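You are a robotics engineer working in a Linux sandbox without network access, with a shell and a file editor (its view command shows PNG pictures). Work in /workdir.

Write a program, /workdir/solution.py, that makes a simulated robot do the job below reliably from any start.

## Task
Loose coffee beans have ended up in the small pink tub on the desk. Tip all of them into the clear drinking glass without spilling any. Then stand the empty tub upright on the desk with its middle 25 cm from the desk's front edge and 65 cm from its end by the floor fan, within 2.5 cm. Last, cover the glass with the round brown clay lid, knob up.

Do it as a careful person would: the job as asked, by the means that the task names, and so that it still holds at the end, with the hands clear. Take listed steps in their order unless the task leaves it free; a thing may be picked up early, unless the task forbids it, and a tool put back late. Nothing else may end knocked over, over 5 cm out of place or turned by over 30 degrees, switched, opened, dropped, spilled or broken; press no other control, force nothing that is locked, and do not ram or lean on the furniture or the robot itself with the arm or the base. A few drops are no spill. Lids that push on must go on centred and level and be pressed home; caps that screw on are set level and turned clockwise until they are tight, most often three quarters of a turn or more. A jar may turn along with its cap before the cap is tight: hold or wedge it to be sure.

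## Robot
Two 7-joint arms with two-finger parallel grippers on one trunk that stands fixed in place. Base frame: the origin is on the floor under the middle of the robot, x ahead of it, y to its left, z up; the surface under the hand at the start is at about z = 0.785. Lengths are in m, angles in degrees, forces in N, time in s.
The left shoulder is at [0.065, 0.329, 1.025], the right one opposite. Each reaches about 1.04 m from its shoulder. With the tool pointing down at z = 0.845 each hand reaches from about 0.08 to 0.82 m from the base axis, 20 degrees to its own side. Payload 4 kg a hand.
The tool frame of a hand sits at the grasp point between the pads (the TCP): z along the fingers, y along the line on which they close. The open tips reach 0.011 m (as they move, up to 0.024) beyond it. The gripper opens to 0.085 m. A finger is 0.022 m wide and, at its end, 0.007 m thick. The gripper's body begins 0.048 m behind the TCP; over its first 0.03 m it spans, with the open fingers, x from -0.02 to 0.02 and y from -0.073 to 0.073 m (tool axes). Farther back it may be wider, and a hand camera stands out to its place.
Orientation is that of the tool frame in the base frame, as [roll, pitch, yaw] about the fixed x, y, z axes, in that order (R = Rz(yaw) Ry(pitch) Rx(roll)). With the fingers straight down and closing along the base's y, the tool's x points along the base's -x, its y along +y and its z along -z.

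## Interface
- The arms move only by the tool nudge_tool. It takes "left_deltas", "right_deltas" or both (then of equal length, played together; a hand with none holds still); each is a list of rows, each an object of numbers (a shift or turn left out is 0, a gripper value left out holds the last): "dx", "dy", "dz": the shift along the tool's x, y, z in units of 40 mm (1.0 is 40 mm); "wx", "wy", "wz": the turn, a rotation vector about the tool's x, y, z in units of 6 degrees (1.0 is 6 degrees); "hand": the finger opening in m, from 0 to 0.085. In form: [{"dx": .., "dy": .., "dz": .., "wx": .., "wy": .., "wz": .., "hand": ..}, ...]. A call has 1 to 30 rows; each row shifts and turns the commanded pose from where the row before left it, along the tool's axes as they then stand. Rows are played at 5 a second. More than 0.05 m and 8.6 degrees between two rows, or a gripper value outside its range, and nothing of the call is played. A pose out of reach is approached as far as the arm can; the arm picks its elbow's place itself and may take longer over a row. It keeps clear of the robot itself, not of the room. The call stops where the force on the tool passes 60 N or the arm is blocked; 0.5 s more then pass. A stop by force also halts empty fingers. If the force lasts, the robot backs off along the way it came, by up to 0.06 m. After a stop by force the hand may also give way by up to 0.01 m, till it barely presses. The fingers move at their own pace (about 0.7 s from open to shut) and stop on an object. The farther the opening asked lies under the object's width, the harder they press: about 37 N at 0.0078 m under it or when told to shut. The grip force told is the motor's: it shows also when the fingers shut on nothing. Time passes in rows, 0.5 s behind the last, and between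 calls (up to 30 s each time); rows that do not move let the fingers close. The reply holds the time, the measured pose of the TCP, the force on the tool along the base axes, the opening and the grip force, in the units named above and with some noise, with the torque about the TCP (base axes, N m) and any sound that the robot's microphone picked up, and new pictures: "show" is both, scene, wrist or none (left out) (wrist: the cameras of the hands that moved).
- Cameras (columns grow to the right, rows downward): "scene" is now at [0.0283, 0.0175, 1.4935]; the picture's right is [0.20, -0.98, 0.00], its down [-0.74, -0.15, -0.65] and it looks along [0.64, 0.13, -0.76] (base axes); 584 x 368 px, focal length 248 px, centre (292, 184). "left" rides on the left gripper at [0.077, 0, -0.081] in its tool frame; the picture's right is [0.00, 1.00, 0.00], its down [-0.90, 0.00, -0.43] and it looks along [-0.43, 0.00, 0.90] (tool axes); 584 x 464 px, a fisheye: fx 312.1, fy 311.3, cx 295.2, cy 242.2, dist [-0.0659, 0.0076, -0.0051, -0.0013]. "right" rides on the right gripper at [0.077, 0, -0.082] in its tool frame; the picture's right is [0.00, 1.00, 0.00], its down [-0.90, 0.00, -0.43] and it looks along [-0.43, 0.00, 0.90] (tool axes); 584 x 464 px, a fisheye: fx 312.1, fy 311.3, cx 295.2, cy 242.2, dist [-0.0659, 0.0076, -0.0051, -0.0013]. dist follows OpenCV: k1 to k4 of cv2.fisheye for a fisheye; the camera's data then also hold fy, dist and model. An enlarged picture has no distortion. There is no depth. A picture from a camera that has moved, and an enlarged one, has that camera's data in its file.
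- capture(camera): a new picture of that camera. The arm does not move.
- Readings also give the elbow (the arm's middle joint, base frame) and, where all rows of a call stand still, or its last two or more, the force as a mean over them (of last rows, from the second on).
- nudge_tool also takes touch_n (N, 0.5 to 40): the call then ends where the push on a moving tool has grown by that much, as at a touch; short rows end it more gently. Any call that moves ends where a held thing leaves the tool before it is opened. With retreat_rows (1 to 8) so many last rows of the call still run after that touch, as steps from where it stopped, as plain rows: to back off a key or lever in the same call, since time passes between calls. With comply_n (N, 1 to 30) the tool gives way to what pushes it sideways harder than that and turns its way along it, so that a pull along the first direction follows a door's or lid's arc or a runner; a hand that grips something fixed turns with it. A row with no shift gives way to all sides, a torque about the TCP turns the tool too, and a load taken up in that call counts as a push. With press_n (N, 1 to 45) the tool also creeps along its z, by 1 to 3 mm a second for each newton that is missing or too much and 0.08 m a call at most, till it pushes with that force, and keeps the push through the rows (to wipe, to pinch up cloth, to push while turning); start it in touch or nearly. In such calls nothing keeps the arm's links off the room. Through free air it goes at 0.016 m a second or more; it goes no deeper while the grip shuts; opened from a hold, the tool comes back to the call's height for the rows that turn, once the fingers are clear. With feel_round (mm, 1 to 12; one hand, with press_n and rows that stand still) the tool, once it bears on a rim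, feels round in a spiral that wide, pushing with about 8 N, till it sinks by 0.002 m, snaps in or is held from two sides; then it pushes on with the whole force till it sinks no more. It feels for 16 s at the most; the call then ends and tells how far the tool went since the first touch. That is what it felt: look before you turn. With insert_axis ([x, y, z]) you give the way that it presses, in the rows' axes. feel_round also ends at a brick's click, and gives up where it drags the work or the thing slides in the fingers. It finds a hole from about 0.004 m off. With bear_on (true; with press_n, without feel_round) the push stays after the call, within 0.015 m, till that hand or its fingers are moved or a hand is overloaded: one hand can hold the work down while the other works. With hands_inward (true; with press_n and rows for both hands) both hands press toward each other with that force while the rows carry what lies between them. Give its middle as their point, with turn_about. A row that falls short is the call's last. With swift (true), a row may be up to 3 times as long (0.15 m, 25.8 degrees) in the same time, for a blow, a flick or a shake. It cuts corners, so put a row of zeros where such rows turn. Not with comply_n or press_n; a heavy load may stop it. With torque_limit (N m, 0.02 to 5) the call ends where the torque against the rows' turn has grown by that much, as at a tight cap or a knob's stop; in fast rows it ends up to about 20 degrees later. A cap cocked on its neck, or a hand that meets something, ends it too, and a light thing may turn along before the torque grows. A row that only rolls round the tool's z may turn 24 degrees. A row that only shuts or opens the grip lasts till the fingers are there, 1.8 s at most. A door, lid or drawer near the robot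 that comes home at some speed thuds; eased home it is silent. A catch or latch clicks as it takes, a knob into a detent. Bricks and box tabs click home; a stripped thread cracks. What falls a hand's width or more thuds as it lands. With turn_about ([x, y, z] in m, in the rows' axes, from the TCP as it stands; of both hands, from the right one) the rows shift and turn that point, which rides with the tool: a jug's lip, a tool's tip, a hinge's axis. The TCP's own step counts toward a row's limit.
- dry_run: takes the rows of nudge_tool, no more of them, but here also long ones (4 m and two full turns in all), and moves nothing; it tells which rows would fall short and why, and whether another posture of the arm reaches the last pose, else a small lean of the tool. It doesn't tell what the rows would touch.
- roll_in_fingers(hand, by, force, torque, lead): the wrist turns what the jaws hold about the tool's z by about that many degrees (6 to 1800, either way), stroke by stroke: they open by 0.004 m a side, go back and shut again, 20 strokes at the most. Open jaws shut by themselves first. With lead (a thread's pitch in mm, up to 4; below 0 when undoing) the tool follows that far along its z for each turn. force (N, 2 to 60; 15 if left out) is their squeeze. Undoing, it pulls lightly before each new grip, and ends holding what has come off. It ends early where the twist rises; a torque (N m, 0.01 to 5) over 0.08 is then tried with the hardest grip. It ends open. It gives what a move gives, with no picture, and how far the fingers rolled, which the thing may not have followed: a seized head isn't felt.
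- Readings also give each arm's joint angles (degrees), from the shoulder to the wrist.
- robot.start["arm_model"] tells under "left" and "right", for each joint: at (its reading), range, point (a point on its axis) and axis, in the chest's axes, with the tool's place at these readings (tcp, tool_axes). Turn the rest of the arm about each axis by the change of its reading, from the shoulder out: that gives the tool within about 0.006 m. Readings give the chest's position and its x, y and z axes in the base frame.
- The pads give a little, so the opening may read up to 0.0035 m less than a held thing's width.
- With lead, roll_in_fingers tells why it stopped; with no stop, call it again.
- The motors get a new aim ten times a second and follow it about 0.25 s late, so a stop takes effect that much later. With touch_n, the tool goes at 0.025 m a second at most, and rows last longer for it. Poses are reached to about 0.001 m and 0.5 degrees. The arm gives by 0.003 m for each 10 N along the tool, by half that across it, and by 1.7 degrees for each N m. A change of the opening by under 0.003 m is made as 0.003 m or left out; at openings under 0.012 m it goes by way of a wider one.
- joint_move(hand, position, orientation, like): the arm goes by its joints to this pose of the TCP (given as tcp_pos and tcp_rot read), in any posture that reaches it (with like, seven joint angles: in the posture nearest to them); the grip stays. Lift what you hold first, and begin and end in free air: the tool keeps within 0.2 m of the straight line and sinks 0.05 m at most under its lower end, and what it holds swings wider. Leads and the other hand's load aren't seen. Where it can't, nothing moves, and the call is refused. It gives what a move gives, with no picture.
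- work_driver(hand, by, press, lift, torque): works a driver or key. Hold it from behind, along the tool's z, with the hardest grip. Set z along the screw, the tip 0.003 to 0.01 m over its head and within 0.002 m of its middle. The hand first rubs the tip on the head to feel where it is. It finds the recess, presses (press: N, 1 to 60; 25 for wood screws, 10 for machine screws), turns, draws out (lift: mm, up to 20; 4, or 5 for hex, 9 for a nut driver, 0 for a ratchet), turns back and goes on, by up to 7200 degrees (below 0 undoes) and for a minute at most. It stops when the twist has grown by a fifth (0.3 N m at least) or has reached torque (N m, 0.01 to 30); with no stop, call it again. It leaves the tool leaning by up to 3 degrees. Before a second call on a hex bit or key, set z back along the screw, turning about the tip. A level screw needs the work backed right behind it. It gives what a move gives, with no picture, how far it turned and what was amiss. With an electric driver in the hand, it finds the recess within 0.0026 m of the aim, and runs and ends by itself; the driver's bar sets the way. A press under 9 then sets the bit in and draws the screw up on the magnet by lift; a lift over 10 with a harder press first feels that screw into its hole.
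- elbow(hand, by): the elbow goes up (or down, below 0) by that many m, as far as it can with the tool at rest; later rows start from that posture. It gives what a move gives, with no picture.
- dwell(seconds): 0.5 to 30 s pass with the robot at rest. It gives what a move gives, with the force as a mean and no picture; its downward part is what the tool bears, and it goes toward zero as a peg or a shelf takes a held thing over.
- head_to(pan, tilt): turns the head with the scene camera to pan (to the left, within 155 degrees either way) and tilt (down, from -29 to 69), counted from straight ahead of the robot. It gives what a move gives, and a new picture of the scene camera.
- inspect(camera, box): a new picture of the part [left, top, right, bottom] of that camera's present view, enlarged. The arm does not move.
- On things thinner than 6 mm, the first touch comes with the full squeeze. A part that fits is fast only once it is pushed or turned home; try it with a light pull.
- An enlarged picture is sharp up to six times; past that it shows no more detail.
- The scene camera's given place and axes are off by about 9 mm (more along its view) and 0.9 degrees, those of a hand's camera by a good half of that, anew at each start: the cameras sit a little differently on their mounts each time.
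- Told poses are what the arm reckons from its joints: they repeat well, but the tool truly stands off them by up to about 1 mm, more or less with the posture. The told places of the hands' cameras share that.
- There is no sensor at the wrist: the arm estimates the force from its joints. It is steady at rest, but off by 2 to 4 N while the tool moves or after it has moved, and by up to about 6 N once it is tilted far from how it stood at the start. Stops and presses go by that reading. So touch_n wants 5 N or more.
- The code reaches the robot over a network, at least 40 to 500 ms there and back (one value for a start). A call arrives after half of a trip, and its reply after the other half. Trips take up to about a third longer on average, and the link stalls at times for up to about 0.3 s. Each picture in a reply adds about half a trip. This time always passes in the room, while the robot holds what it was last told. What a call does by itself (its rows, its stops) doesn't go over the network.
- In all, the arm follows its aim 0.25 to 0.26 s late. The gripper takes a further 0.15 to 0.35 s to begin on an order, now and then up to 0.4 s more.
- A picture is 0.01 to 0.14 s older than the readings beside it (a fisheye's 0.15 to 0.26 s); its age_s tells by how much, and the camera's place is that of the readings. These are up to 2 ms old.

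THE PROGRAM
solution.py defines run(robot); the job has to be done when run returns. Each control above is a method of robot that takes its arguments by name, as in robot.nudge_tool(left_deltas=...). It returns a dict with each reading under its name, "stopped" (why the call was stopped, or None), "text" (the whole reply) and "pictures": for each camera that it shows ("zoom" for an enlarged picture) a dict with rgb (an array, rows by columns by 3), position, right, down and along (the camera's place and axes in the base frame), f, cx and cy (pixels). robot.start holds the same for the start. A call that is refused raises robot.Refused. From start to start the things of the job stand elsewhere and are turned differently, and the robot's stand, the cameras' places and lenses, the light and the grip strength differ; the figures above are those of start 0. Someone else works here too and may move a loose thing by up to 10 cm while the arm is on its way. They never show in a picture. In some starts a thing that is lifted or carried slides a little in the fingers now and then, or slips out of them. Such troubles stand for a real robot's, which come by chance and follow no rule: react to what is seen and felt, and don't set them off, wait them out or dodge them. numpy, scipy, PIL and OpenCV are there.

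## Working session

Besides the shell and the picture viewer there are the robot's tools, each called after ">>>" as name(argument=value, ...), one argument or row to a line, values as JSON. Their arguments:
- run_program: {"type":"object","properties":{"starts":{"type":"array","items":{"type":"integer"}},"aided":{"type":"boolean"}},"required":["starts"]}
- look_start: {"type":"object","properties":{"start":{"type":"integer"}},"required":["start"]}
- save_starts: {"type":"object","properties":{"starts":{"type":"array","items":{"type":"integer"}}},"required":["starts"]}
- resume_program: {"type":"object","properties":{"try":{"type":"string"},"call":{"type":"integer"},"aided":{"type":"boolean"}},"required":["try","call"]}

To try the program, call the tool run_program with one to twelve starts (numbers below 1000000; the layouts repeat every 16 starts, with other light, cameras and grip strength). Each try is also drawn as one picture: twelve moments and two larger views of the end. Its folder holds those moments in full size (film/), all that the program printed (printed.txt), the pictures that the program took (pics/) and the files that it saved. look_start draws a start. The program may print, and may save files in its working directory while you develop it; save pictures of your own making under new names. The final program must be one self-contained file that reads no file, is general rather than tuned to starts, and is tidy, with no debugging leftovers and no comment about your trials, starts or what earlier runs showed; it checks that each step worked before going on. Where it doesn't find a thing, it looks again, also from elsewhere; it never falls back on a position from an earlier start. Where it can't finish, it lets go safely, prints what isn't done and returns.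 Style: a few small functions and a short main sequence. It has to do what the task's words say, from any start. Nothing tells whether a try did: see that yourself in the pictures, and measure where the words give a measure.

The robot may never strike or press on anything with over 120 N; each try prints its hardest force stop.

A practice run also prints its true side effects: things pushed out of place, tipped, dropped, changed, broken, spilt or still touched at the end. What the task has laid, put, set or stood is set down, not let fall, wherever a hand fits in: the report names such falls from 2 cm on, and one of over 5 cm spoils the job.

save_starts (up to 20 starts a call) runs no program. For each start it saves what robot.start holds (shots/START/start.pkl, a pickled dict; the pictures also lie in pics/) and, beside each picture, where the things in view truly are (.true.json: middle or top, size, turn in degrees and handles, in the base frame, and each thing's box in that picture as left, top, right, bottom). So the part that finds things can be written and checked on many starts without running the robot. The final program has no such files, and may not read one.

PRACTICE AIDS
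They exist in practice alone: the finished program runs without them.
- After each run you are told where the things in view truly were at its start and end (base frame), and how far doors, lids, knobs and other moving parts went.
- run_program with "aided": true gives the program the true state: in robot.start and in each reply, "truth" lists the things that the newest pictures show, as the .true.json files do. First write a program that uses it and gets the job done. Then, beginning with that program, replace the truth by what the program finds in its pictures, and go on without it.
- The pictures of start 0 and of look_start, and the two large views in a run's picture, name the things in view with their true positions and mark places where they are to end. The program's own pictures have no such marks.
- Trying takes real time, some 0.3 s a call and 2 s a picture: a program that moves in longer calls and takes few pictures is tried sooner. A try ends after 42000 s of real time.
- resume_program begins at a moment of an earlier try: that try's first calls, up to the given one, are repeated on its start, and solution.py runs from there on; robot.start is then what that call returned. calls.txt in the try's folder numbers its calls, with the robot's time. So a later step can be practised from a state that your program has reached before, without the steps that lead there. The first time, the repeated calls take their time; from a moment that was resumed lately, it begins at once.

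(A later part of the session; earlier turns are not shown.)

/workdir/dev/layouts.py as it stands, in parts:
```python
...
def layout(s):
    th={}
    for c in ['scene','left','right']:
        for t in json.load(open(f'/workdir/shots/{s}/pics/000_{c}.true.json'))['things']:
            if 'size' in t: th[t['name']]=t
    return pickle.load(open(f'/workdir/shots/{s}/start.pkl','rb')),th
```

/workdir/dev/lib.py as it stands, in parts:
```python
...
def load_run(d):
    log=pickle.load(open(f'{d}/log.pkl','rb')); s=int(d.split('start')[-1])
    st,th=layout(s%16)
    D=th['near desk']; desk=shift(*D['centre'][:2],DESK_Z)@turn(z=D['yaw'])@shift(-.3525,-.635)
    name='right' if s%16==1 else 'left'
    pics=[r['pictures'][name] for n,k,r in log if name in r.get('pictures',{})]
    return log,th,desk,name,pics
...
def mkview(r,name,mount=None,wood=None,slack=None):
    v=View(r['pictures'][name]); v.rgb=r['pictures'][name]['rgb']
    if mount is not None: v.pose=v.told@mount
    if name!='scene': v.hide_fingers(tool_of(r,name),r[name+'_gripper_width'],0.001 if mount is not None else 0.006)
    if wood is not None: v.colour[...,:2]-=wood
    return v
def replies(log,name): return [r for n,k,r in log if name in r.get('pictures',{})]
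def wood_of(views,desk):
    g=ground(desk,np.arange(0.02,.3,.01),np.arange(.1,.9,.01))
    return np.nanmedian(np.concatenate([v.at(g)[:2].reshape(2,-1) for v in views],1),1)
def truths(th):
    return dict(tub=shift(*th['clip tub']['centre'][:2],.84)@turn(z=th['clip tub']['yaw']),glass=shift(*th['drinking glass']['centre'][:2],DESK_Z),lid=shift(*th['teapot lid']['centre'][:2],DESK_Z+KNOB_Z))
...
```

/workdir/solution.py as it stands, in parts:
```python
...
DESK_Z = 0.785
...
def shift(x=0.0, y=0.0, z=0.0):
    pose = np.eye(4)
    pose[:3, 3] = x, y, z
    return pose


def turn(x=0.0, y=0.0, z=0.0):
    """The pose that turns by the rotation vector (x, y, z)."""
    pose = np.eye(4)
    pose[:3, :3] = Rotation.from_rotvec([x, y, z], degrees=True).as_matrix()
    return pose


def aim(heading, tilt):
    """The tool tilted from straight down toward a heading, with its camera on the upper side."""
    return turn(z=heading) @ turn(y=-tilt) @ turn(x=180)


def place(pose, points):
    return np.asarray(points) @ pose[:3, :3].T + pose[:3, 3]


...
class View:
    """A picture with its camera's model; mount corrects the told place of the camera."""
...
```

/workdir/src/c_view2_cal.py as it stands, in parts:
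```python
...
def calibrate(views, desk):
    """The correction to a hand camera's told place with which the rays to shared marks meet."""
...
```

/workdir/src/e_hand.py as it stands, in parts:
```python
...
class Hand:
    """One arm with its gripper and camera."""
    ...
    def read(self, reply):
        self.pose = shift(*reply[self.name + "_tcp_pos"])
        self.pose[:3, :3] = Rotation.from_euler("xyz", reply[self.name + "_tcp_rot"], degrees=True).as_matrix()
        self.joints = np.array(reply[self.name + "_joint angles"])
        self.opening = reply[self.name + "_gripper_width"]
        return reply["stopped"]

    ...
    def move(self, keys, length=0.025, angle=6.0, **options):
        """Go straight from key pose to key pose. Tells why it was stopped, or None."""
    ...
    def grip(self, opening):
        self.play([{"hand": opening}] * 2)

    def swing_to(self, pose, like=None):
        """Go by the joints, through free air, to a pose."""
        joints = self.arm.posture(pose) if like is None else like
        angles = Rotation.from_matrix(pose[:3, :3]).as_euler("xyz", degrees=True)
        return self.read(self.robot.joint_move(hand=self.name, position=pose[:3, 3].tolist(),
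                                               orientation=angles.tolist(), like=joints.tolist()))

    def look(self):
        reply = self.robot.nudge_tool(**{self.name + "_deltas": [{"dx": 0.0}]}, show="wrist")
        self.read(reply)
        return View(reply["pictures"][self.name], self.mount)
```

```bash
cd /workdir; cat src/d_geom.py src/e_hand.py dev/lib.py dev/spy.py dev/survey.py dev/findtest.py dev/plantest.py
```

```text
# ---------------------------------------------------------------- how the things are held and moved

def tub_grips(tub):
    """Tool poses that pinch a wall of the standing tub, the tool leaning along that wall."""
    grips = []
    for quarter in range(4):
        frame = tub @ turn(z=90 * quarter)
        wall = TUB_HALF[1 - quarter % 2] - TUB_WALL / 2
        for side in (1, -1):
            for tilt in (25, 32, 39, 46, 53):
                grips.append(frame @ shift(-0.005 + 0.01 * (quarter % 2), side * wall, -0.006) @ aim(0, tilt))
    return grips


def tub_points():
    """Points on the tub's rim and bottom, in its own frame."""
    return np.concatenate([tub_ring(0.0, 0.0, 0.02)[0], tub_ring(-TUB_HEIGHT, TUB_TAPER, 0.02)[0]])


def spout_of(held):
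    """In the tool's frame, the tub's corner that lies farthest from the hand; x points out of it."""
    inverse = np.linalg.inv(held)
    signs = np.sign(inverse[:2, 2] * 0.1 - inverse[:2, 3])
    corner = signs * (TUB_HALF - TUB_CORNER * (1 - np.sqrt(0.5)))
    return held @ shift(*corner) @ turn(z=np.degrees(np.arctan2(signs[1], signs[0])))


def pour_pose(glass, spout, heading, swing, tilt):
    """The tool's pose with the spout just over the glass's mouth, tipped by tilt toward the heading."""
    back = 0.007
    slope = np.radians(tilt)
    rise = min(TUB_HEIGHT * np.cos(slope), (GLASS_RIM - back + 0.003) / np.tan(max(slope, 0.01)))
    lip = shift(-back, 0, GLASS_HEIGHT + max(rise + 0.009, 0.004))
    return shift(*glass[:3, 3]) @ turn(z=heading + swing * tilt) @ lip @ turn(y=tilt) @ np.linalg.inv(spout)


def knob_grip(tilt):
    """In the lid's frame, the tool's pose that holds the knob with the fingers clear of the lid's slope."""
    return shift(-0.011 + tilt / 6000, 0, 0.0175) @ aim(0, tilt) @ shift(FINGER_HALF, 0, -FINGER_TIP)


# ---------------------------------------------------------------- the hand

class Hand:
    """One arm with its gripper and camera."""

    def __init__(self, robot, name):
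        self.robot, self.name = robot, name
        self.arm = Arm(robot.start, name)
        self.mount = np.eye(4)
        self.read(robot.start)

    def read(self, reply):
        self.pose = shift(*reply[self.name + "_tcp_pos"])
        self.pose[:3, :3] = Rotation.from_euler("xyz", reply[self.name + "_tcp_rot"], degrees=True).as_matrix()
        self.joints = np.array(reply[self.name + "_joint angles"])
        self.opening = reply[self.name + "_gripper_width"]
        return reply["stopped"]

    def play(self, rows, **options):
        return self.read(self.robot.nudge_tool(**{self.name + "_deltas": rows}, **options))

    def move(self, keys, length=0.025, angle=6.0, **options):
        """Go straight from key pose to key pose. Tells why it was stopped, or None."""
        poses = np.concatenate([self.pose[None], steps([self.pose, *keys], length, angle)])
        deltas = np.linalg.inv(poses[:-1]) @ poses[1:]
        spins = Rotation.from_matrix(deltas[:, :3, :3]).as_rotvec(degrees=True)
        rows = [dict(zip(("dx", "dy", "dz", "wx", "wy", "wz"), row))
                for row in np.c_[deltas[:, :3, 3] / 0.04, spins / 6].tolist()]
        for first in range(0, len(rows), 30):
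            stopped = self.play(rows[first:first + 30], **options)
            if stopped:
                return stopped
        return None

    def grip(self, opening):
        self.play([{"hand": opening}] * 2)

    def swing_to(self, pose, like=None):
        """Go by the joints, through free air, to a pose."""
        joints = self.arm.posture(pose) if like is None else like
        angles = Rotation.from_matrix(pose[:3, :3]).as_euler("xyz", degrees=True)
        return self.read(self.robot.joint_move(hand=self.name, position=pose[:3, 3].tolist(),
                                               orientation=angles.tolist(), like=joints.tolist()))

    def look(self):
        reply = self.robot.nudge_tool(**{self.name + "_deltas": [{"dx": 0.0}]}, show="wrist")
        self.read(reply)
        return View(reply["pictures"][self.name], self.mount)


import sys,pickle,glob,os,time
sys.path.insert(0,'/workdir/dev')
from layouts import layout
for n in sorted(glob.glob('/workdir/src/*.py')):
    if 'main' not in n: exec(compile(open(n).read(),n,'exec'))
def load_run(d):
    log=pickle.load(open(f'{d}/log.pkl','rb')); s=int(d.split('start')[-1])
    st,th=layout(s%16)
    D=th['near desk']; desk=shift(*D['centre'][:2],DESK_Z)@turn(z=D['yaw'])@shift(-.3525,-.635)
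    name='right' if s%16==1 else 'left'
    pics=[r['pictures'][name] for n,k,r in log if name in r.get('pictures',{})]
    return log,th,desk,name,pics
def save(name,ims,cols=None,scale=1):
    ims=[np.nan_to_num(i).clip(0,255).astype(np.uint8) for i in ims]; ims=[np.dstack([i]*3) if i.ndim==2 else i for i in ims]
    cols=cols or len(ims); h=max(i.shape[0] for i in ims); w=max(i.shape[1] for i in ims)
    M=np.zeros((h*((len(ims)+cols-1)//cols),w*cols,3),np.uint8)
    for k,i in enumerate(ims): M[k//cols*h:k//cols*h+i.shape[0],k%cols*w:k%cols*w+i.shape[1]]=i
    if scale!=1: M=cv2.resize(M,None,fx=scale,fy=scale,interpolation=cv2.INTER_AREA if scale<1 else cv2.INTER_CUBIC)
    cv2.imwrite('/workdir/pics/'+name,M[...,::-1])
def tool_of(r,name):
    T=shift(*r[name+'_tcp_pos']); T[:3,:3]=Rotation.from_euler('xyz',r[name+'_tcp_rot'],degrees=True).as_matrix(); return T
def mkview(r,name,mount=None,wood=None,slack=None):
    v=View(r['pictures'][name]); v.rgb=r['pictures'][name]['rgb']
    if mount is not None: v.pose=v.told@mount
    if name!='scene': v.hide_fingers(tool_of(r,name),r[name+'_gripper_width'],0.001 if mount is not None else 0.006)
    if wood is not None: v.colour[...,:2]-=wood
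    return v
def replies(log,name): return [r for n,k,r in log if name in r.get('pictures',{})]
def wood_of(views,desk):
    g=ground(desk,np.arange(0.02,.3,.01),np.arange(.1,.9,.01))
    return np.nanmedian(np.concatenate([v.at(g)[:2].reshape(2,-1) for v in views],1),1)
def truths(th):
    return dict(tub=shift(*th['clip tub']['centre'][:2],.84)@turn(z=th['clip tub']['yaw']),glass=shift(*th['drinking glass']['centre'][:2],DESK_Z),lid=shift(*th['teapot lid']['centre'][:2],DESK_Z+KNOB_Z))
np.set_printoptions(suppress=True,linewidth=200,legacy='1.25')

# ---- development harness
import pickle as _pk, traceback as _tb
class Spy:
    def __init__(s,robot):
        s._r=robot; s.start=robot.start; s.Refused=robot.Refused; s.log=[('start',{},robot.start)]; s.truth={}
        s.note(robot.start)
    def note(s,r):
        for t in r.get('truth',[]) or []: s.truth[t['name']]=t
        s.last=r
    def __getattr__(s,n):
        f=getattr(s._r,n)
        def g(**k):
            r=f(**k); s.log.append((n,k,r)); s.note(r)
            if r.get('stopped'): print('call',len(s.log)-1,n,'STOP',r['stopped'])
            return r
        return g
_run=run
def run(robot):
    global SPY
    SPY=Spy(robot)
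    try: _run(SPY)
    finally: _pk.dump(SPY.log,open('log.pkl','wb'))
def survey_poses(desk,arm):
    y=SPOT[1]-0.1*np.sign(arm.shoulder[1])
    return [desk@T for T in [shift(.09,.42,.33)@aim(15,30),shift(.08,y,.45)@aim(np.degrees(np.arctan2(SPOT[1]-y,.4)),70),shift(.09,.8,.33)@aim(-15,30)]]
def run(robot):
    D=robot.truth['near desk']; desk=shift(*D['centre'][:2],DESK_Z)@turn(z=D['yaw'])@shift(-.3525,-.635)
    spot=desk@shift(*SPOT)
    hands=sorted([Hand(robot,n) for n in ('left','right')],key=lambda h:np.linalg.norm(h.arm.shoulder-spot[:3,3]))
    hand,idle=hands
    sg=np.sign(idle.arm.shoulder[1])
    idle.swing_to(shift(.25,sg*.55,1.2)@aim(180,0),idle.joints)
    for T in survey_poses(desk,hand.arm):
        hand.swing_to(T); hand.look()
exec(open('/workdir/dev/lib.py').read())
import warnings; warnings.simplefilter('ignore')
for d in sorted(sum([glob.glob(p) for p in sys.argv[1:]],[])):
    log,th,desk0,name,pics=load_run(d); t0=time.time()
    st=log[0][2]; R=replies(log,name)[:4]
    desk=rough_desk([mkview(st,c) for c in ('scene','left','right')])
    err=lambda A,B:np.r_[(np.linalg.inv(B)@A)[:2,3]*1000,(yaw_of(np.linalg.inv(B)@A)+90)%180-90].round(1)
    o=f'{d[-4:]} rough {err(desk,desk0)}'
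    m=calibrate([mkview(r,name) for r in R],desk); pickle.dump(m,open(d+'/mount.pkl','wb'))
    wood=wood_of([mkview(r,name,m) for r in R[1:]],desk)
    V=[mkview(r,name,m,wood) for r in R[1:]]
    desk,f,s=fit(V,desk,desk_shape,desk_edge,np.array([.05,.05,0,0,0,3]),.04)
    o+=f' fine {err(desk,desk0)} {f:.2f} {s:.2f}'
    find_lamp(V[1],desk); o+=f' lamp {(np.linalg.inv(desk0)@find_lamp.info[0])[:2,3].round(3)} {find_lamp.info[1]}'
    print(o)
    T=truths(th); o=''
    for thing in (TUB,GLASS,LID):
        o+='   '+thing.name
        for v in V:
            p,sc=find(thing,v,desk)
            wrong=[(round(float(a),2),round(float(b),2)) for q,a,b,c in find.info if apart(q,T[thing.name])[0]>.02 and b>.35 and c>.3]
            right=max([(round(float(a),2),round(float(b),2)) for q,a,b,c in find.info if apart(q,T[thing.name])[0]<.02],default='')
            o+=(f' {err(p,T[thing.name])[:3 if thing is TUB else 2].tolist()}' if p is not None else ' -')+f'{right}'+(f'W{wrong}' if wrong else '')
    print(o.replace(', ',','),f'{time.time()-t0:.0f}s')
import sys,time
sys.path.insert(0,'/workdir/dev')
from layouts import layout
exec(''.join(open(f'/workdir/src/{n}.py').read() for n in ['a_head','b_arm','d_geom']))
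def follow(arm,q,keys,obs,load):
    q=np.array([q],float); ca=cl=9; sp=999
    for T in steps(keys,0.02,5):
        q,miss,pts=arm.reach(q,T[None]); a,l=clearance(T[None],pts,obs,load); ca=min(ca,a[0]);cl=min(cl,l[0])
        sp=min(sp,np.minimum(q-arm.limits[:,0],arm.limits[:,1]-q).min())
    return q[0],f'c{ca*1000:.0f}/{min(cl*1000,99):.0f} j{sp:.0f}'
def sim(s,jit=0,seed=0):
    st,th=layout(s); rs=np.random.default_rng(seed)
    D=th['near desk']; desk=shift(*D['centre'][:2],DESK_Z)@turn(z=D['yaw'])@shift(-.3525,-.635)
    J=lambda:shift(*rs.uniform(-jit,jit,2))
    tub=J()@shift(*th['clip tub']['centre'][:2],.84)@turn(z=D['yaw']); glass=J()@shift(*th['drinking glass']['centre'][:2],DESK_Z); lid=J()@shift(*th['teapot lid']['centre'][:2],DESK_Z)
    name='right' if s==1 else 'left'; arm=Arm(st,name)
    lamp=[[*p[:2],p[2],p[2],0,r] for p,r in zip(place(desk@shift(.375,.725,.35),SHADE_BALLS[:,:3]),SHADE_BALLS[:,3])]+[[0,0,0,1.6,.08,0]]
    G,L=post(glass,.034,.12),post(lid,.041,.03)
    T=desk@shift(.08,.7,.33)@aim(0,35)
    q=arm.reach(np.array([[0,45,0,60,0,45,0.]]),T[None],60)[0][0]
    out=f'{s} '; t0=time.time()
    try:
        grips=tub_grips(tub); tasks=[[shift(z=.05)@g@shift(z=-.02),g] for g in grips]
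        i,way=plan(arm,q,T,tasks,lamp+[G,L]); g=grips[i]
        q,r=follow(arm,q,[T]+way+[g,shift(z=.035)@g],lamp+[G,L],None); T=shift(z=.035)@g; out+=f'grip q{i//10} s{i//5%2} t{i%5} v{len(way)} {r} {time.time()-t0:.1f}s| ';t0=time.time()
        held=np.linalg.inv(g)@tub; sp=spout_of(held); load=place(held,tub_points())
        opts=[(h,k) for h in range(-180,180,15) for k in (-.8,-.4,0,.4,.8)]
        tasks=[[shift(z=.02)@pour_pose(glass,sp,h,k,0)]+[pour_pose(glass,sp,h,k,t) for t in range(0,136,15)] for h,k in opts]
        i,way=plan(arm,q,T,tasks,lamp+[G,L],load)
        q,r=follow(arm,q,[T]+way,lamp+[G,L],load)
        q,r2=follow(arm,q,tasks[i]+tasks[i][::-1],lamp+[G,L],load); T=tasks[i][0]; out+=f'pour {opts[i]} v{len(way)} {r} {r2} {time.time()-t0:.1f}s| ';t0=time.time()
        spots=[desk@shift(*SPOT,TUB_HEIGHT)@turn(z=h) for h in range(-180,180,15)]
        tasks=[[shift(z=.05)@p@np.linalg.inv(held),p@np.linalg.inv(held)] for p in spots]
        i,way=plan(arm,q,T,tasks,lamp+[G,L],load)
        q,r=follow(arm,q,[T]+way+tasks[i]+tasks[i][:1],lamp+[G,L],load); T=tasks[i][0]; out+=f'put {i*15-180} v{len(way)} {r} {time.time()-t0:.1f}s| ';t0=time.time()
        U=[post(spots[i]@shift(x),.05,.055) for x in (-.025,.025)]
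        opts=[(h,t) for h in range(-180,180,15) for t in (12,22,32)]
        tasks=[[shift(z=.06)@lid@turn(z=h)@knob_grip(t),lid@turn(z=h)@knob_grip(t)] for h,t in opts]
        i,way=plan(arm,q,T,tasks,lamp+[G]+U,None,np.array([t/10 for h,t in opts]))
        q,r=follow(arm,q,[T]+way+tasks[i]+tasks[i][:1],lamp+[G]+U,None); T=tasks[i][0]; out+=f'lid {opts[i]} v{len(way)} {r} | '
        kg=knob_grip(opts[i][1]); load=place(np.linalg.inv(kg),circle(.041,0,12))
        tasks=[[glass@turn(z=h)@shift(x,0,z)@kg for x,z in ((-.08,.15),(0,.15),(0,.125))] for h in range(-180,180,15)]
        i,way=plan(arm,q,T,tasks,lamp+[G]+U,load)
        q,r=follow(arm,q,[T]+way+tasks[i],lamp+[G]+U,load); out+=f'cover {i*15-180} v{len(way)} {r}'
    except GiveUp as e: out+='FAIL'
    print(out,flush=True)
if __name__=='__main__':
    for s in range(16): sim(s,float(sys.argv[1]),s+int(sys.argv[2]))
```

View /workdir/start0/pics/000_scene.png

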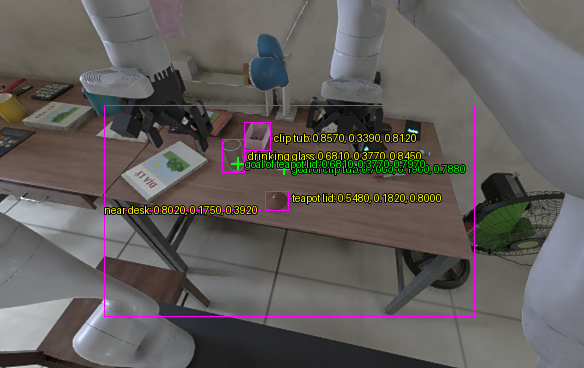

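```bash
cd /workdir; cat dev/layouts.py dev/mont.py; ls runs/008_start16 runs/008_start16/pics runs/005_start0/pics; cat runs/005_start0/calls.txt | cut -c1-150 | head -50; python3 - <<'E'
import sys; sys.path.insert(0,'dev')
from layouts import layout
st,th=layout(0)
for k in ['clip tub','drinking glass','teapot lid']: print(th[k])
print(list(th))
E
```

```text
import json,pickle,numpy as np
def layout(s):
    th={}
    for c in ['scene','left','right']:
        for t in json.load(open(f'/workdir/shots/{s}/pics/000_{c}.true.json'))['things']:
            if 'size' in t: th[t['name']]=t
    return pickle.load(open(f'/workdir/shots/{s}/start.pkl','rb')),th
import sys
from PIL import Image
out,cols=sys.argv[1],int(sys.argv[2]); ims=[Image.open(f).convert('RGB') for f in sys.argv[3:]]
w=max(i.width for i in ims);h=max(i.height for i in ims)
M=Image.new('RGB',(w*cols,h*((len(ims)+cols-1)//cols)))
for k,i in enumerate(ims): M.paste(i,(k%cols*w,k//cols*h))
M.save(out); print(M.size,[i.size for i in ims][:3])
runs/005_start0/pics:
000_left.json
000_left.png
000_right.json
000_right.png
000_scene.json
000_scene.png

runs/008_start16:
calls.txt
film
film.png
log.pkl
mount.pkl
pics
printed.txt
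solution.py

runs/008_start16/pics:
000_left.json
000_left.png
000_right.json
000_right.png
000_scene.json
000_scene.png
005_left.json
005_left.png
007_left.json
007_left.png
010_left.json
010_left.png
1 4.0 s joint_move
2 12.8 s joint_move
3 13.1 s dry_run
4 13.4 s dry_run
5 17.6 s nudge_tool
6 20.9 s nudge_tool
7 23.2 s nudge_tool
8 25.9 s nudge_tool
9 29.3 s nudge_tool
10 32.2 s nudge_tool
11 40.5 s nudge_tool
12 45.5 s nudge_tool
13 49.5 s nudge_tool
14 55.6 s nudge_tool
15 63.4 s nudge_tool
{'name': 'clip tub', 'centre': [0.857, 0.339, 0.812], 'size': [0.12, 0.085, 0.055], 'yaw': 0.0, 'tilt': 0, 'foot_top_z': [0.785, 0.84], 'box': [433, 324, 477, 376]}
{'name': 'drinking glass', 'centre': [0.681, 0.377, 0.845], 'size': [0.068, 0.065, 0.12], 'yaw': -8.0, 'tilt': 0, 'foot_top_z': [0.785, 0.905], 'box': [464, 266, 526, 338]}
{'name': 'teapot lid', 'centre': [0.548, 0.182, 0.8], 'size': [0.082, 0.082, 0.03], 'yaw': -110.0, 'tilt': 0, 'foot_top_z': [0.785, 0.815], 'box': [379, 188, 428, 238]}
['clip tub', 'drinking glass', 'near desk', 'teapot lid']
```

```bash
cd /workdir; cat runs/005_start0/printed.txt | cut -c1-250 | tail -30; sed -n '/^def run/,$p' runs/005_start0/solution.py | head -70; ls runs/004_start0/pics runs/003_start0/pics runs/002_start0/pics
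```

```text
4 2.3 2.9 None [-0.4 -0.5  0.2] [-0.1  0.1 -0.1] [5.5, 42.3, 22.2, 92.4, -104.2, 18.6, 100.4] [   5.   42.   22.   92. -104.   18.  100.] True [0.3439, 0.3089, 1.3349]
6 2.7 3.3 None [0.9 1.9 0.6] [ 0.1 -0.3  0. ] [-4.1, 28.7, 26.7, 102.3, -88.1, 29.0, 96.4] [ -5.  29.  26. 103. -90.  29.  98.] True [0.2638, 0.351, 1.3921]
9 3.4 4.3 None [-1.4 -0.1  0. ] [ 0.2 -0.3  0. ] [-15.6, 14.0, 23.2, 120.0, -66.5, 62.7, 124.4] [-15.  14.  24. 120. -67.  63. 125.] True [0.1591, 0.364, 1.432]
11 2.9 3.8 None [ 0.1 -1.1  0.2] [0.2 0.2 0.2] [-13.8, 11.4, 17.5, 114.1, -53.0, 57.1, 167.0] [-13.  11.  18. 114. -53.  57. 167.] True [0.141, 0.3561, 1.437]
13 8.3 10.3 None [ 0.4 -0.7 -0.8] [-0.2 -0.1 -0.2] [-92.6, 101.7, -97.1, 128.8, 57.1, 16.2, 156.5] [-93.  98. -93. 128.  40.  13. 173.] True [0.0291, 0.742, 0.946]
21 5.0 6.5 None [ 0.6  0.6 -0.5] [0.  0.2 0.4] [-87.9, 38.1, -80.0, 117.7, -13.4, 29.3, 75.3] [-88.  38. -80. 118. -13.  29.  75.] True [0.059, 0.5849, 1.36]
12 4.0 4.9 None [ 0.2 -1.5  0.5] [-0.   0.1 -0.2] [19.6, 32.3, -25.3, 76.3, 18.2, 59.8, -17.1] [ 20.  32. -25.  76.  18.  60. -17.] True [0.2719, 0.261, 1.3821]
23 6.1 7.3 None [-0.8 -0.1 -0.2] [0.3 0.1 0.3] [35.3, 9.2, 15.5, 116.5, 48.2, 47.5, -156.7] [  35.    9.   15.  117.   49.   47. -157.] True [0.12, 0.2947, 1.4401]
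13 7.8 8.4 None [-0.1 -0.4  0.1] [-0.1 -0.2 -0.1] [88.1, 70.5, 73.3, 136.8, -86.9, -25.6, -121.1] [  92.   89.   91.  137.  -35.   -0. -173.] True [0.0833, -0.068, 1.159]
t: 63.4
left_tcp_pos: [0.5003, 0.3499, 1.0197]
left_tcp_rot: [89.8, 30.1, 134.8]
left_ft_force: [0.7, -3.0, -1.1]
left_torque: [0.16, -0.01, 0.53]
left_gripper_width: 0.0851
left_grasp_force: 0.0
left_joint angles: [88.1, 70.5, 73.3, 136.8, -86.9, -25.6, -121.1]
left_elbow: [0.0833, -0.068, 1.159]
right_tcp_pos: [0.3499, -0.4, 1.1502]
right_tcp_rot: [-179.9, 0.3, -179.9]
right_ft_force: [-0.1, 0.1, 0.0]
right_torque: [0.04, -0.11, 0.11]
right_gripper_width: 0.0851
right_grasp_force: 0.1
right_joint angles: [101.4, -39.7, 57.2, 91.1, 34.9, 109.2, 141.8]
right_elbow: [0.1201, -0.5881, 1.3519]
left joints allow a turn about the tool's z of: [360.0, -50.0]
chest position: [0.0, -0.0, 1.0249]
chest axes: [[1.0, 0.0, 0.0], [0.0, 1.0, 0.0], [0.0, 0.0, 1.0]]
head pan, tilt: [11.7, 49.1]
def run(robot):
    s=robot.start
    arm=Arm(s,'left')
    robot.joint_move(hand='right',position=[0.35,-0.4,1.15],orientation=[180,0,180])
    R=aim(0,35); p=np.array([.5,.3,1.12])
    q,ok=arm.ik(p,R,np.radians([0,45,0,60,0,45,0]))
    r=robot.joint_move(hand='left',position=p.tolist(),orientation=rpy(R).tolist(),like=np.degrees(q).tolist())
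    cur=lambda r:P(r['left_tcp_pos'],Rot.from_euler('xyz',r['left_tcp_rot'],degrees=True).as_matrix())
    keys=[P([.55,.5,1.0],aim(0,50)),P([.8,.5,.9],aim(0,50)),P([.8,.4,.93],aim(0,50)),P([.7,.5,1.0],aim(0,50)),P([.5,.35,1.02],aim(-45,50)),P([.5,.35,1.02],aim(-45,40,60)),P([.5,.35,1.02],aim(-45,90,120)),P([.5,.35,1.02],aim(-45,50)),P([.55,.0,1.0],aim(-30,15)),P([.5,.35,1.02],aim(45,40,-60)),P([.5,.35,1.02],aim(45,90,-120))]
    t=time.time();d=robot.dry_run(left_deltas=rows(cur(r),keys,9,999)[0]); print(time.time()-t,d)
    d=robot.dry_run(left_deltas=rows(cur(r),[P([.5,.35,1.02],aim(0,95)),P([1.2,.35,1.02],aim(0,95)),P([.6,.35,1.02],aim(0,30,170)),P([.6,.35,1.02],aim(0,30,220))],9,999)[0]); print(d)
    for K in keys:
        rs,ps=rows(cur(r),[K])
        q=np.radians(r['left_joint angles'])
        for B in ps: q,ok=arm.ik(B[:3,3],B[:3,:3],q)
        t0=r['t'];t=time.time()
        r=robot.nudge_tool(left_deltas=rs)
        E=np.linalg.inv(K)@cur(r)
        print(len(rs),round(r['t']-t0,1),round(time.time()-t,1),r['stopped'],(E[:3,3]*1000).round(1),Rot.from_matrix(E[:3,:3]).as_rotvec(degrees=True).round(1),r['left_joint angles'],np.degrees(q).round(),ok,r['left_elbow'])
    print(r['text'])
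runs/002_start0/pics:
000_left.json
000_left.png
000_right.json
000_right.png
000_scene.json
000_scene.png
001_zoom.json
001_zoom.png

runs/003_start0/pics:
000_left.json
000_left.png
000_right.json
000_right.png
000_scene.json
000_scene.png
004_left.json
004_left.png
005_scene.json
005_scene.png
006_zoom.json
006_zoom.png
008_left.json
008_left.png
009_zoom.json
009_zoom.png
012_left.json
012_left.png
013_zoom.json
013_zoom.png
017_left.json
017_left.png
018_zoom.json
018_zoom.png

runs/004_start0/pics:
000_left.json
000_left.png
000_right.json
000_right.png
000_scene.json
000_scene.png
007_right.json
007_right.png
008_zoom.json
008_zoom.png
010_right.json
010_right.png
011_zoom.json
011_zoom.png
014_right.json
014_right.png
015_zoom.json
015_zoom.png
016_left.json
016_left.png
020_left.json
020_left.png
022_right.json
022_right.png
023_zoom.json
023_zoom.png
029_right.json
029_right.png
030_zoom.json
030_zoom.png
031_zoom.json
031_zoom.png
```

View /workdir/runs/008_start16/pics/010_left.png

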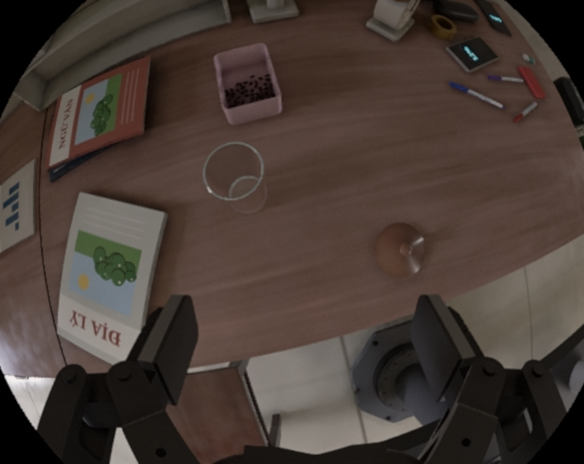

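```bash
cd /workdir; python3 dev/mont.py pics/lamp.png 3 runs/008_start16/pics/007_left.png runs/008_start17/pics/007_right.png runs/004_start0/pics/007_right.png runs/004_start0/pics/010_right.png runs/004_start0/pics/014_right.png runs/004_start0/pics/016_left.png; ls runs/008_start17/pics
```

```text
000_left.json
000_left.png
000_right.json
000_right.png
000_scene.json
000_scene.png
005_right.json
005_right.png
008_right.json
008_right.png
010_right.json
010_right.pngTraceback (most recent call last):
  File "/workdir/dev/mont.py", line 3, in <module>
    out,cols=sys.argv[1],int(sys.argv[2]); ims=[Image.open(f).convert('RGB') for f in sys.argv[3:]]
                                                ~~~~~~~~~~^^^
    fp = builtins.open(filename, "rb")
FileNotFoundError: [Errno 2] No such file or directory: 'runs/008_start17/pics/007_right.png'
```

View /workdir/pics/lamp.png

```text
The path /workdir/pics/lamp.png does not exist. Please provide a valid path.
```

```bash
cd /workdir; python3 dev/mont.py pics/lamp.png 3 runs/008_start16/pics/007_left.png runs/008_start17/pics/008_right.png runs/004_start0/pics/007_right.png runs/004_start0/pics/010_right.png runs/004_start0/pics/014_right.png runs/004_start0/pics/016_left.png
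```

```text
(1752, 928) [(584, 464), (584, 464), (584, 464)]
```

View /workdir/pics/lamp.png

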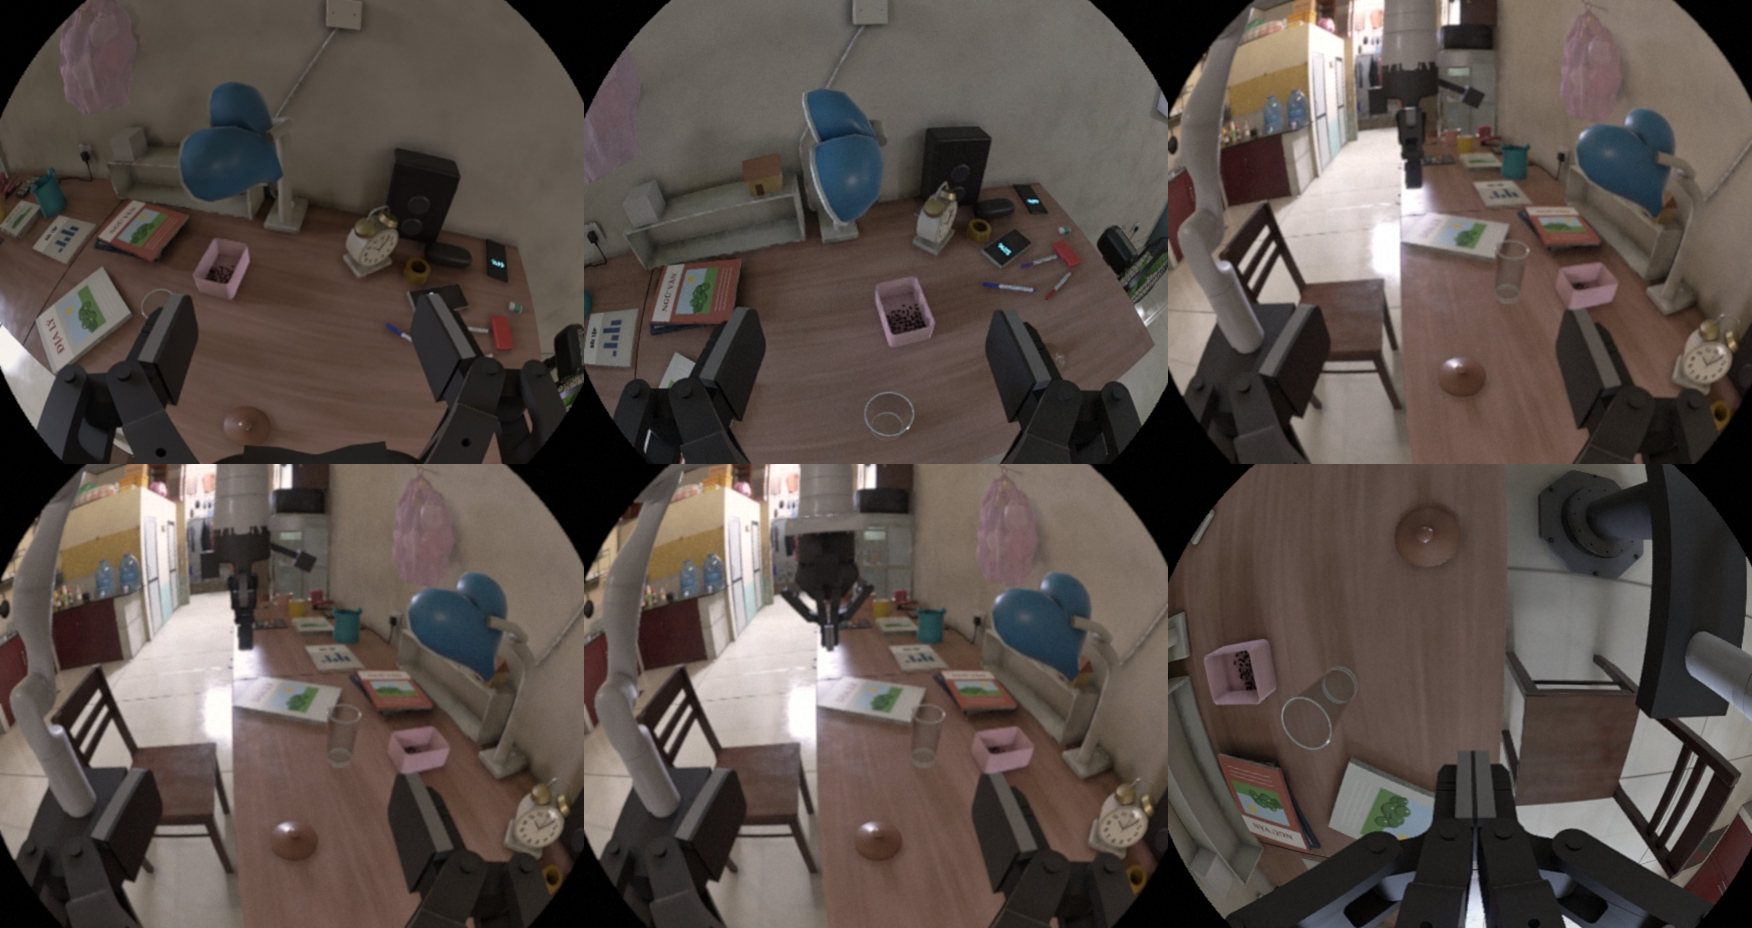

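```bash
cd /workdir; cat > dev/build.sh <<'E'
#!/bin/bash
# usage: build.sh [dev main file ...]  -> solution.py with the spy; "final" -> clean file
cd /workdir
if [ "$1" = final ]; then cat src/*.py > solution.py
else cat src/*.py "$@" dev/spy.py > solution.py; fi
python3 -m py_compile solution.py && wc -l solution.py
E
chmod +x dev/build.sh
python3 - <<'E'
import re
s=open('/workdir/src/e_hand.py').read()
s=s.replace('''        return View(reply["pictures"][self.name], self.mount)''','''        return View(reply["pictures"][self.name])''')
open('/workdir/src/e_hand.py','w').write(s)
E
cat > dev/closeups.py <<'E'
def cam_to(eye,target):
    d=np.array(target,float)-eye; h=np.degrees(np.arctan2(d[1],d[0])); t=np.degrees(np.arctan2(np.hypot(*d[:2]),-d[2]))+18
    return shift(*eye)@aim(h,t)@shift(-.077,0,.081)
def run(robot):
    D=robot.truth['near desk']; desk=shift(*D['centre'][:2],DESK_Z)@turn(z=D['yaw'])@shift(-.3525,-.635)
    hand,idle=Hand(robot,'left'),Hand(robot,'right')
    idle.swing_to(shift(.25,-.55,1.2)@aim(180,0),idle.joints)
    for T in [shift(.09,.42,.33)@aim(15,30),shift(.08,.55,.45)@aim(14,70),shift(.09,.8,.33)@aim(-15,30)]:
        hand.swing_to(desk@T); hand.look()
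    for eye in [(.18,1.08,.36),(.03,.95,.36),(-.02,.72,.33),(.0,.55,.33),(.2,.36,.36)]:
        try: hand.swing_to(desk@cam_to(np.array(eye),(.38,.71,.27))); hand.look()
        except robot.Refused as e: print(eye,e)
    inv=np.linalg.inv(desk)
    lid=place(inv,robot.truth['teapot lid']['centre']); tub=place(inv,robot.truth['clip tub']['centre'])
    hand.swing_to(desk@shift(.05,.6,.25)@aim(0,30)); hand.grip(.04)
    for off,h,t in [((-.02,0,.1),0,30),((-.01,0,.06),0,30),((0,0,.06),30,20)]:
        hand.move([desk@shift(*(lid+off))@aim(h,t)]); hand.look()
    hand.move([desk@shift(.2,.62,.14)@aim(20,50)])
    for off,h,t in [((-.1,-.13,.09),45,55),((-.05,-.08,.07),45,55),((-.02,-.05,.06),20,55)]:
        hand.move([desk@shift(*(tub+off))@aim(h,t)]); hand.look()
E
dev/build.sh dev/closeups.py
```

```text
684 solution.py
```

>>> run_program(
  starts=[0],
  aided=true,
)

```text
start 0: the program ran to its end; ended at 66 s after 27 calls; force stops 0; side effects: none; picture: runs/009_start0/film.png
truly, at the start (base frame, m): clip tub middle [0.857, 0.339, 0.812], turned 0.0 degrees; drinking glass middle [0.681, 0.377, 0.845], turned -8.0 degrees; near desk middle [0.802, 0.175, 0.392], turned 0.0 degrees; teapot lid middle [0.548, 0.182, 0.8], turned -110.0 degrees
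truly, at the end (base frame, m): clip tub middle [0.857, 0.339, 0.812], turned 0.0 degrees; drinking glass middle [0.681, 0.377, 0.845], turned -8.0 degrees; near desk middle [0.802, 0.175, 0.392], turned 0.0 degrees; teapot lid middle [0.548, 0.182, 0.8], turned -110.0 degrees; study lamp shade middle [0.84, 0.248, 1.136], turned to -70.0 degrees (shut -70.0, open 10.0); clock winding key middle [1.014, 0.058, 0.853], turned to -0.0 degrees (shut 0.0, open 360.0); alarm clock middle [0.98, 0.03, 0.869], turned -50.0 degrees; wooden toy house middle [1.098, 0.41, 0.976], turned 0.0 degrees; school book middle [0.925, 0.63, 0.812], turned -6.0 degrees; school book middle [0.933, 0.64, 0.801], turned -1.0 degrees; school book middle [0.925, 0.65, 0.79], turned 4.0 degrees; ballpoint pen middle [0.785, -0.09, 0.79], turned 65.0 degrees; tape roll middle [0.965, -0.09, 0.8], turned -47.0 degrees; desk organiser middle [1.1, 0.59, 0.86], turned -90.0 degrees; school atlas middle [0.615, 0.65, 0.792], turned 62.0 degrees
truly, parts that move: study lamp shade turns from -70 (shut) to 10 (open) degrees: -70 at the start, -70 to -70 on the way, -70 at the end; clock winding key turns from 0 (shut) to 360 (open) degrees: -0 at the start, -0 to -0 on the way, -0 at the end
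(0.18, 1.08, 0.36) it found no way there; nothing moved
(0.03, 0.95, 0.36) it found no way there; nothing moved
(-0.02, 0.72, 0.33) it found no way there; nothing moved
(0.0, 0.55, 0.33) it found no way there; nothing moved
(0.2, 0.36, 0.36) it found no way there; nothing moved
```

```bash
cd /workdir; ls runs/009_start0/pics | grep png; python3 dev/mont.py pics/close.png 3 $(ls runs/009_start0/pics/*left.png | tail -6)
```

```text
000_left.png
000_right.png
000_scene.png
005_left.png
007_left.png
011_left.png
021_left.png
024_left.png
026_left.png
030_left.png
032_left.png
035_left.png
(1752, 928) [(584, 464), (584, 464), (584, 464)]
```

View /workdir/pics/close.png

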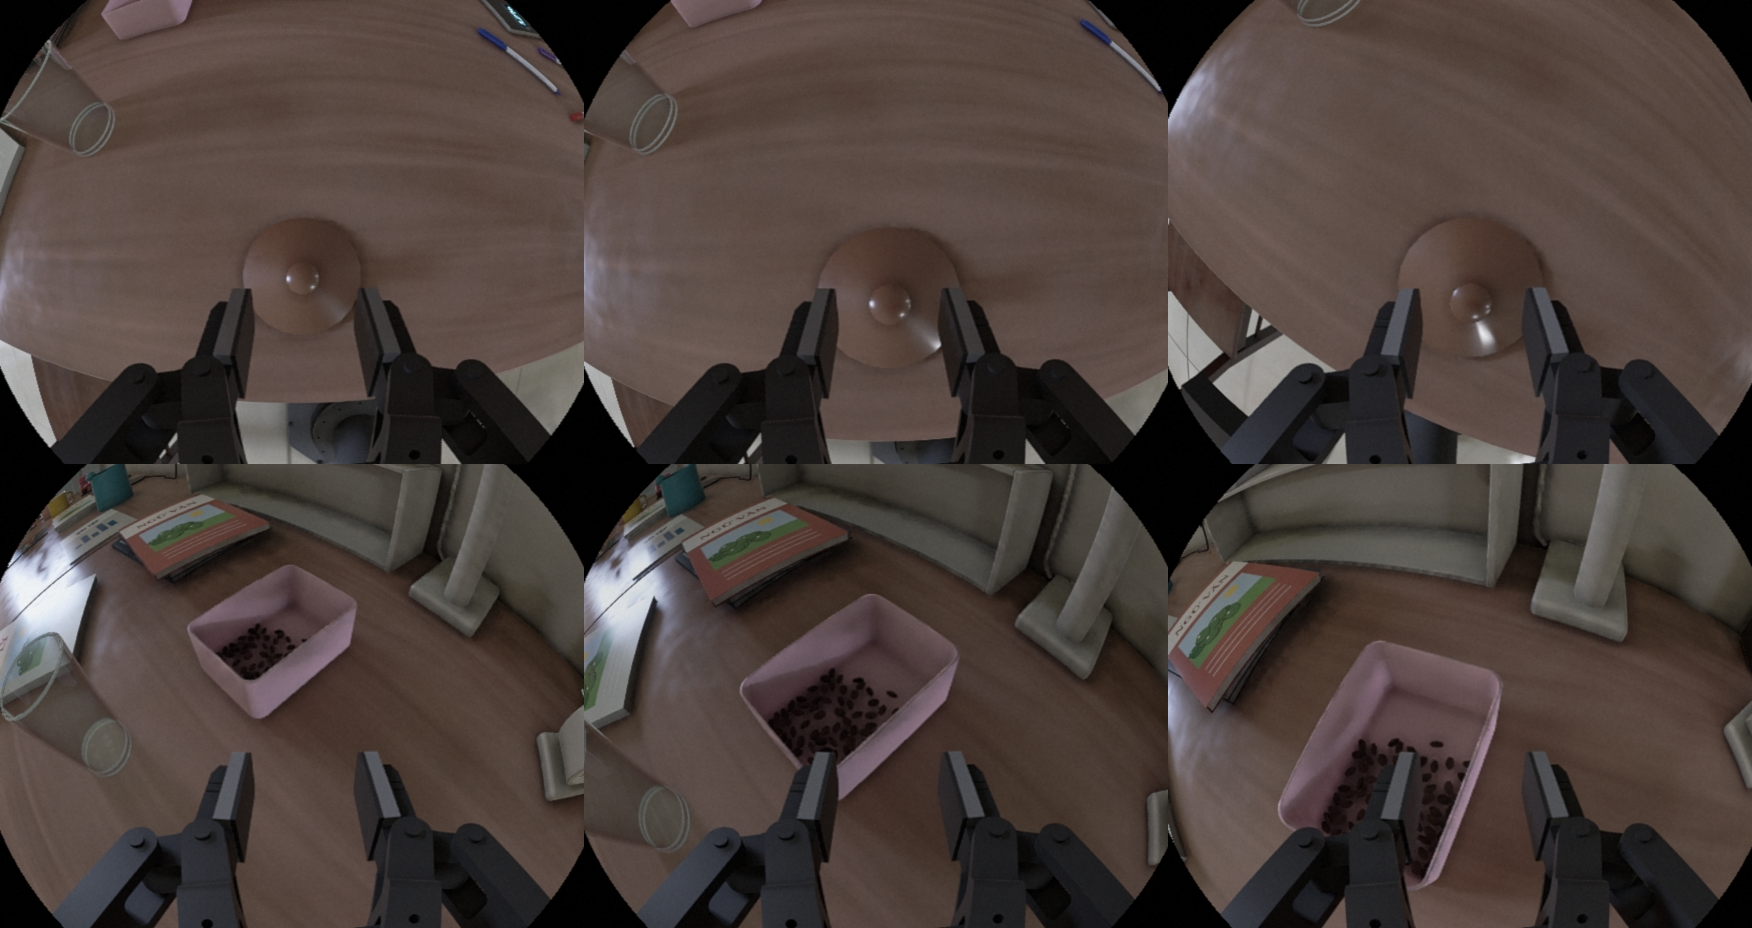

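```bash
cd /workdir; cat > dev/caltest.py <<'E'
exec(open('/workdir/dev/lib.py').read())
import warnings; warnings.simplefilter('ignore')
for d in sorted(sum([glob.glob(p) for p in sys.argv[1:]],[])):
    log,th,desk0,name,pics=load_run(d); t0=time.time()
    R=replies(log,name); T=truths(th)
    o=d[-4:]
    for label,sel in (('all',R[:4]),('no0',R[1:4])):
        m=calibrate([mkview(r,name) for r in sel],desk0)
        x,res,num,J=calibrate.info
        sd=np.sqrt(np.diag(np.linalg.inv(J.T@J)))
        wood=wood_of([mkview(r,name,m) for r in R[1:4]],desk0)
        es=[]
        for r in R[1:4]:
            v=mkview(r,name,m,wood)
            p,f,s=fit([v],T['glass'],glass_shape,glass_edge,np.array([.02,.02,0,0,0,0]),.008)
            es.append(((np.linalg.inv(desk0)@p)[:2,3]-(np.linalg.inv(desk0)@T['glass'])[:2,3])*1000 if f>.6 and s>.6 else [np.nan]*2)
        o+=f' | {label} t{(x[:3]*4).round(1)} r{(x[3:]*.5).round(2)} n{len(res)} in{np.mean(np.abs(res)<2):.2f} g{np.round(es,1).tolist()}'
    print(o.replace('nan, nan','').replace(', ',','), (sd*[4,4,4,.5,.5,.5]).round(2))
E
python3 dev/caltest.py 'runs/008*' 'runs/009*'
```

```text
rt16 | all t[-2.7  4.   3.7] r[ 0.24  0.05 -0.25] n77 in0.77 g[[-2.2,-2.0],[],[-1.6,-1.1]] | no0 t[-2.7  4.   3.7] r[ 0.24  0.05 -0.25] n77 in0.77 g[[-2.2,-2.0],[],[-1.6,-1.1]] [1.46 1.26 0.62 0.17 0.1  0.06]
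rt17 | all t[ 1.3 -2.   9.9] r[-0.02  0.25 -0.29] n198 in0.71 g[[-1.2,-0.3],[-0.7,-0.1],[-0.3,0.1]] | no0 t[0.8 4.4 8.7] r[ 0.52  0.2  -0.11] n95 in0.64 g[[-4.1,1.3],[-2.3,2.1],[-3.7,1.4]] [0.89 1.97 0.6  0.18 0.03 0.07]
rt18 | all t[2.8 5.7 5.4] r[0.24 0.05 0.19] n124 in0.73 g[[],[],[-1.0,2.2]] | no0 t[1.7 4.8 5.3] r[0.12 0.13 0.22] n116 in0.73 g[[],[],[-0.6,2.6]] [1.17 1.02 0.66 0.14 0.09 0.04]
rt19 | all t[2.6 6.8 4.9] r[-0.05  0.16 -0.38] n116 in0.77 g[[-2.4,5.1],[],[-0.3,4.7]] | no0 t[2.6 6.7 4.9] r[-0.06  0.17 -0.38] n115 in0.76 g[[-2.5,4.9],[],[-0.4,4.7]] [0.92 1.12 0.91 0.11 0.08 0.05]
rt20 | all t[-2.3  5.8  1.7] r[ 0.11 -0.28  0.08] n112 in0.73 g[[-0.2,0.1],[],[0.4,-1.9]] | no0 t[-0.9  7.2  2. ] r[ 0.08 -0.3   0.01] n101 in0.77 g[[-1.6,-1.8],[],[-1.3,-2.5]] [1.   1.2  0.72 0.11 0.09 0.04]
rt21 | all t[ 4.3  6.5 -4.1] r[ 0.12  0.23 -0.33] n227 in0.65 g[[],[],[0.4,-0.9]] | no0 t[ 2.8  5.5 -5.3] r[ 0.1   0.38 -0.31] n145 in0.72 g[[],[],[1.6,-0.2]] [0.88 0.77 0.54 0.1  0.06 0.04]
rt22 | all t[ 4.2  5.3 -8.3] r[ 0.33  0.15 -0.15] n98 in0.76 g[[],[],[-1.7,0.6]] | no0 t[ 4.3  6.1 -7.9] r[ 0.3   0.14 -0.15] n90 in0.76 g[[],[],[-2.6,0.8]] [1.12 0.95 0.63 0.12 0.06 0.06]
rt23 | all t[-6.6 -6.2  2.5] r[0.21 0.24 0.28] n125 in0.78 g[[1.8,-0.5],[],[]] | no0 t[-6.7 -6.3  2.6] r[0.22 0.23 0.29] n121 in0.78 g[[1.8,-0.3],[],[]] [0.82 0.68 0.57 0.09 0.06 0.03]
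rt24 | all t[ 2.6 -3.  -9. ] r[ 0.4  -0.41  0.2 ] n113 in0.74 g[[],[],[-0.4,0.6]] | no0 t[  3.7  -4.  -10.5] r[ 0.42 -0.36  0.12] n107 in0.78 g[[],[],[-0.1,-0.7]] [0.87 0.88 0.65 0.1  0.06 0.04]
rt25 | all t[-0.4 -2.1 -7. ] r[0.35 0.13 0.12] n101 in0.74 g[[],[],[-1.0,1.1]] | no0 t[-0.3 -2.2 -7.1] r[0.32 0.14 0.11] n98 in0.74 g[[],[],[-1.2,1.1]] [0.93 1.07 0.67 0.12 0.07 0.04]
rt26 | all t[-0.9 -0.8 -5.2] r[ 0.2  -0.25 -0.09] n125 in0.71 g[[],[],[0.9,3.3]] | no0 t[-0.9 -0.8 -5.2] r[ 0.22 -0.25 -0.09] n122 in0.71 g[[],[],[1.1,3.3]] [0.7  0.84 0.6  0.09 0.06 0.03]
rt27 | all t[-0.9  0.3  1.6] r[0.3  0.24 0.12] n141 in0.67 g[[],[],[-2.4,0.3]] | no0 t[0.  1.1 1.6] r[0.32 0.2  0.08] n127 in0.72 g[[],[],[-3.2,-0.1]] [1.09 0.86 0.84 0.12 0.08 0.04]
art0 | all t[-0.5 -1.2  7.4] r[-0.14 -0.71  0.32] n94 in0.78 g[[-0.6,-2.2],[],[-0.2,-1.0]] | no0 t[-0.7 -1.3  7.4] r[-0.19 -0.68  0.32] n91 in0.79 g[[-0.9,-2.6],[],[-0.4,-1.1]] [0.97 1.05 0.77 0.12 0.08 0.05]
```

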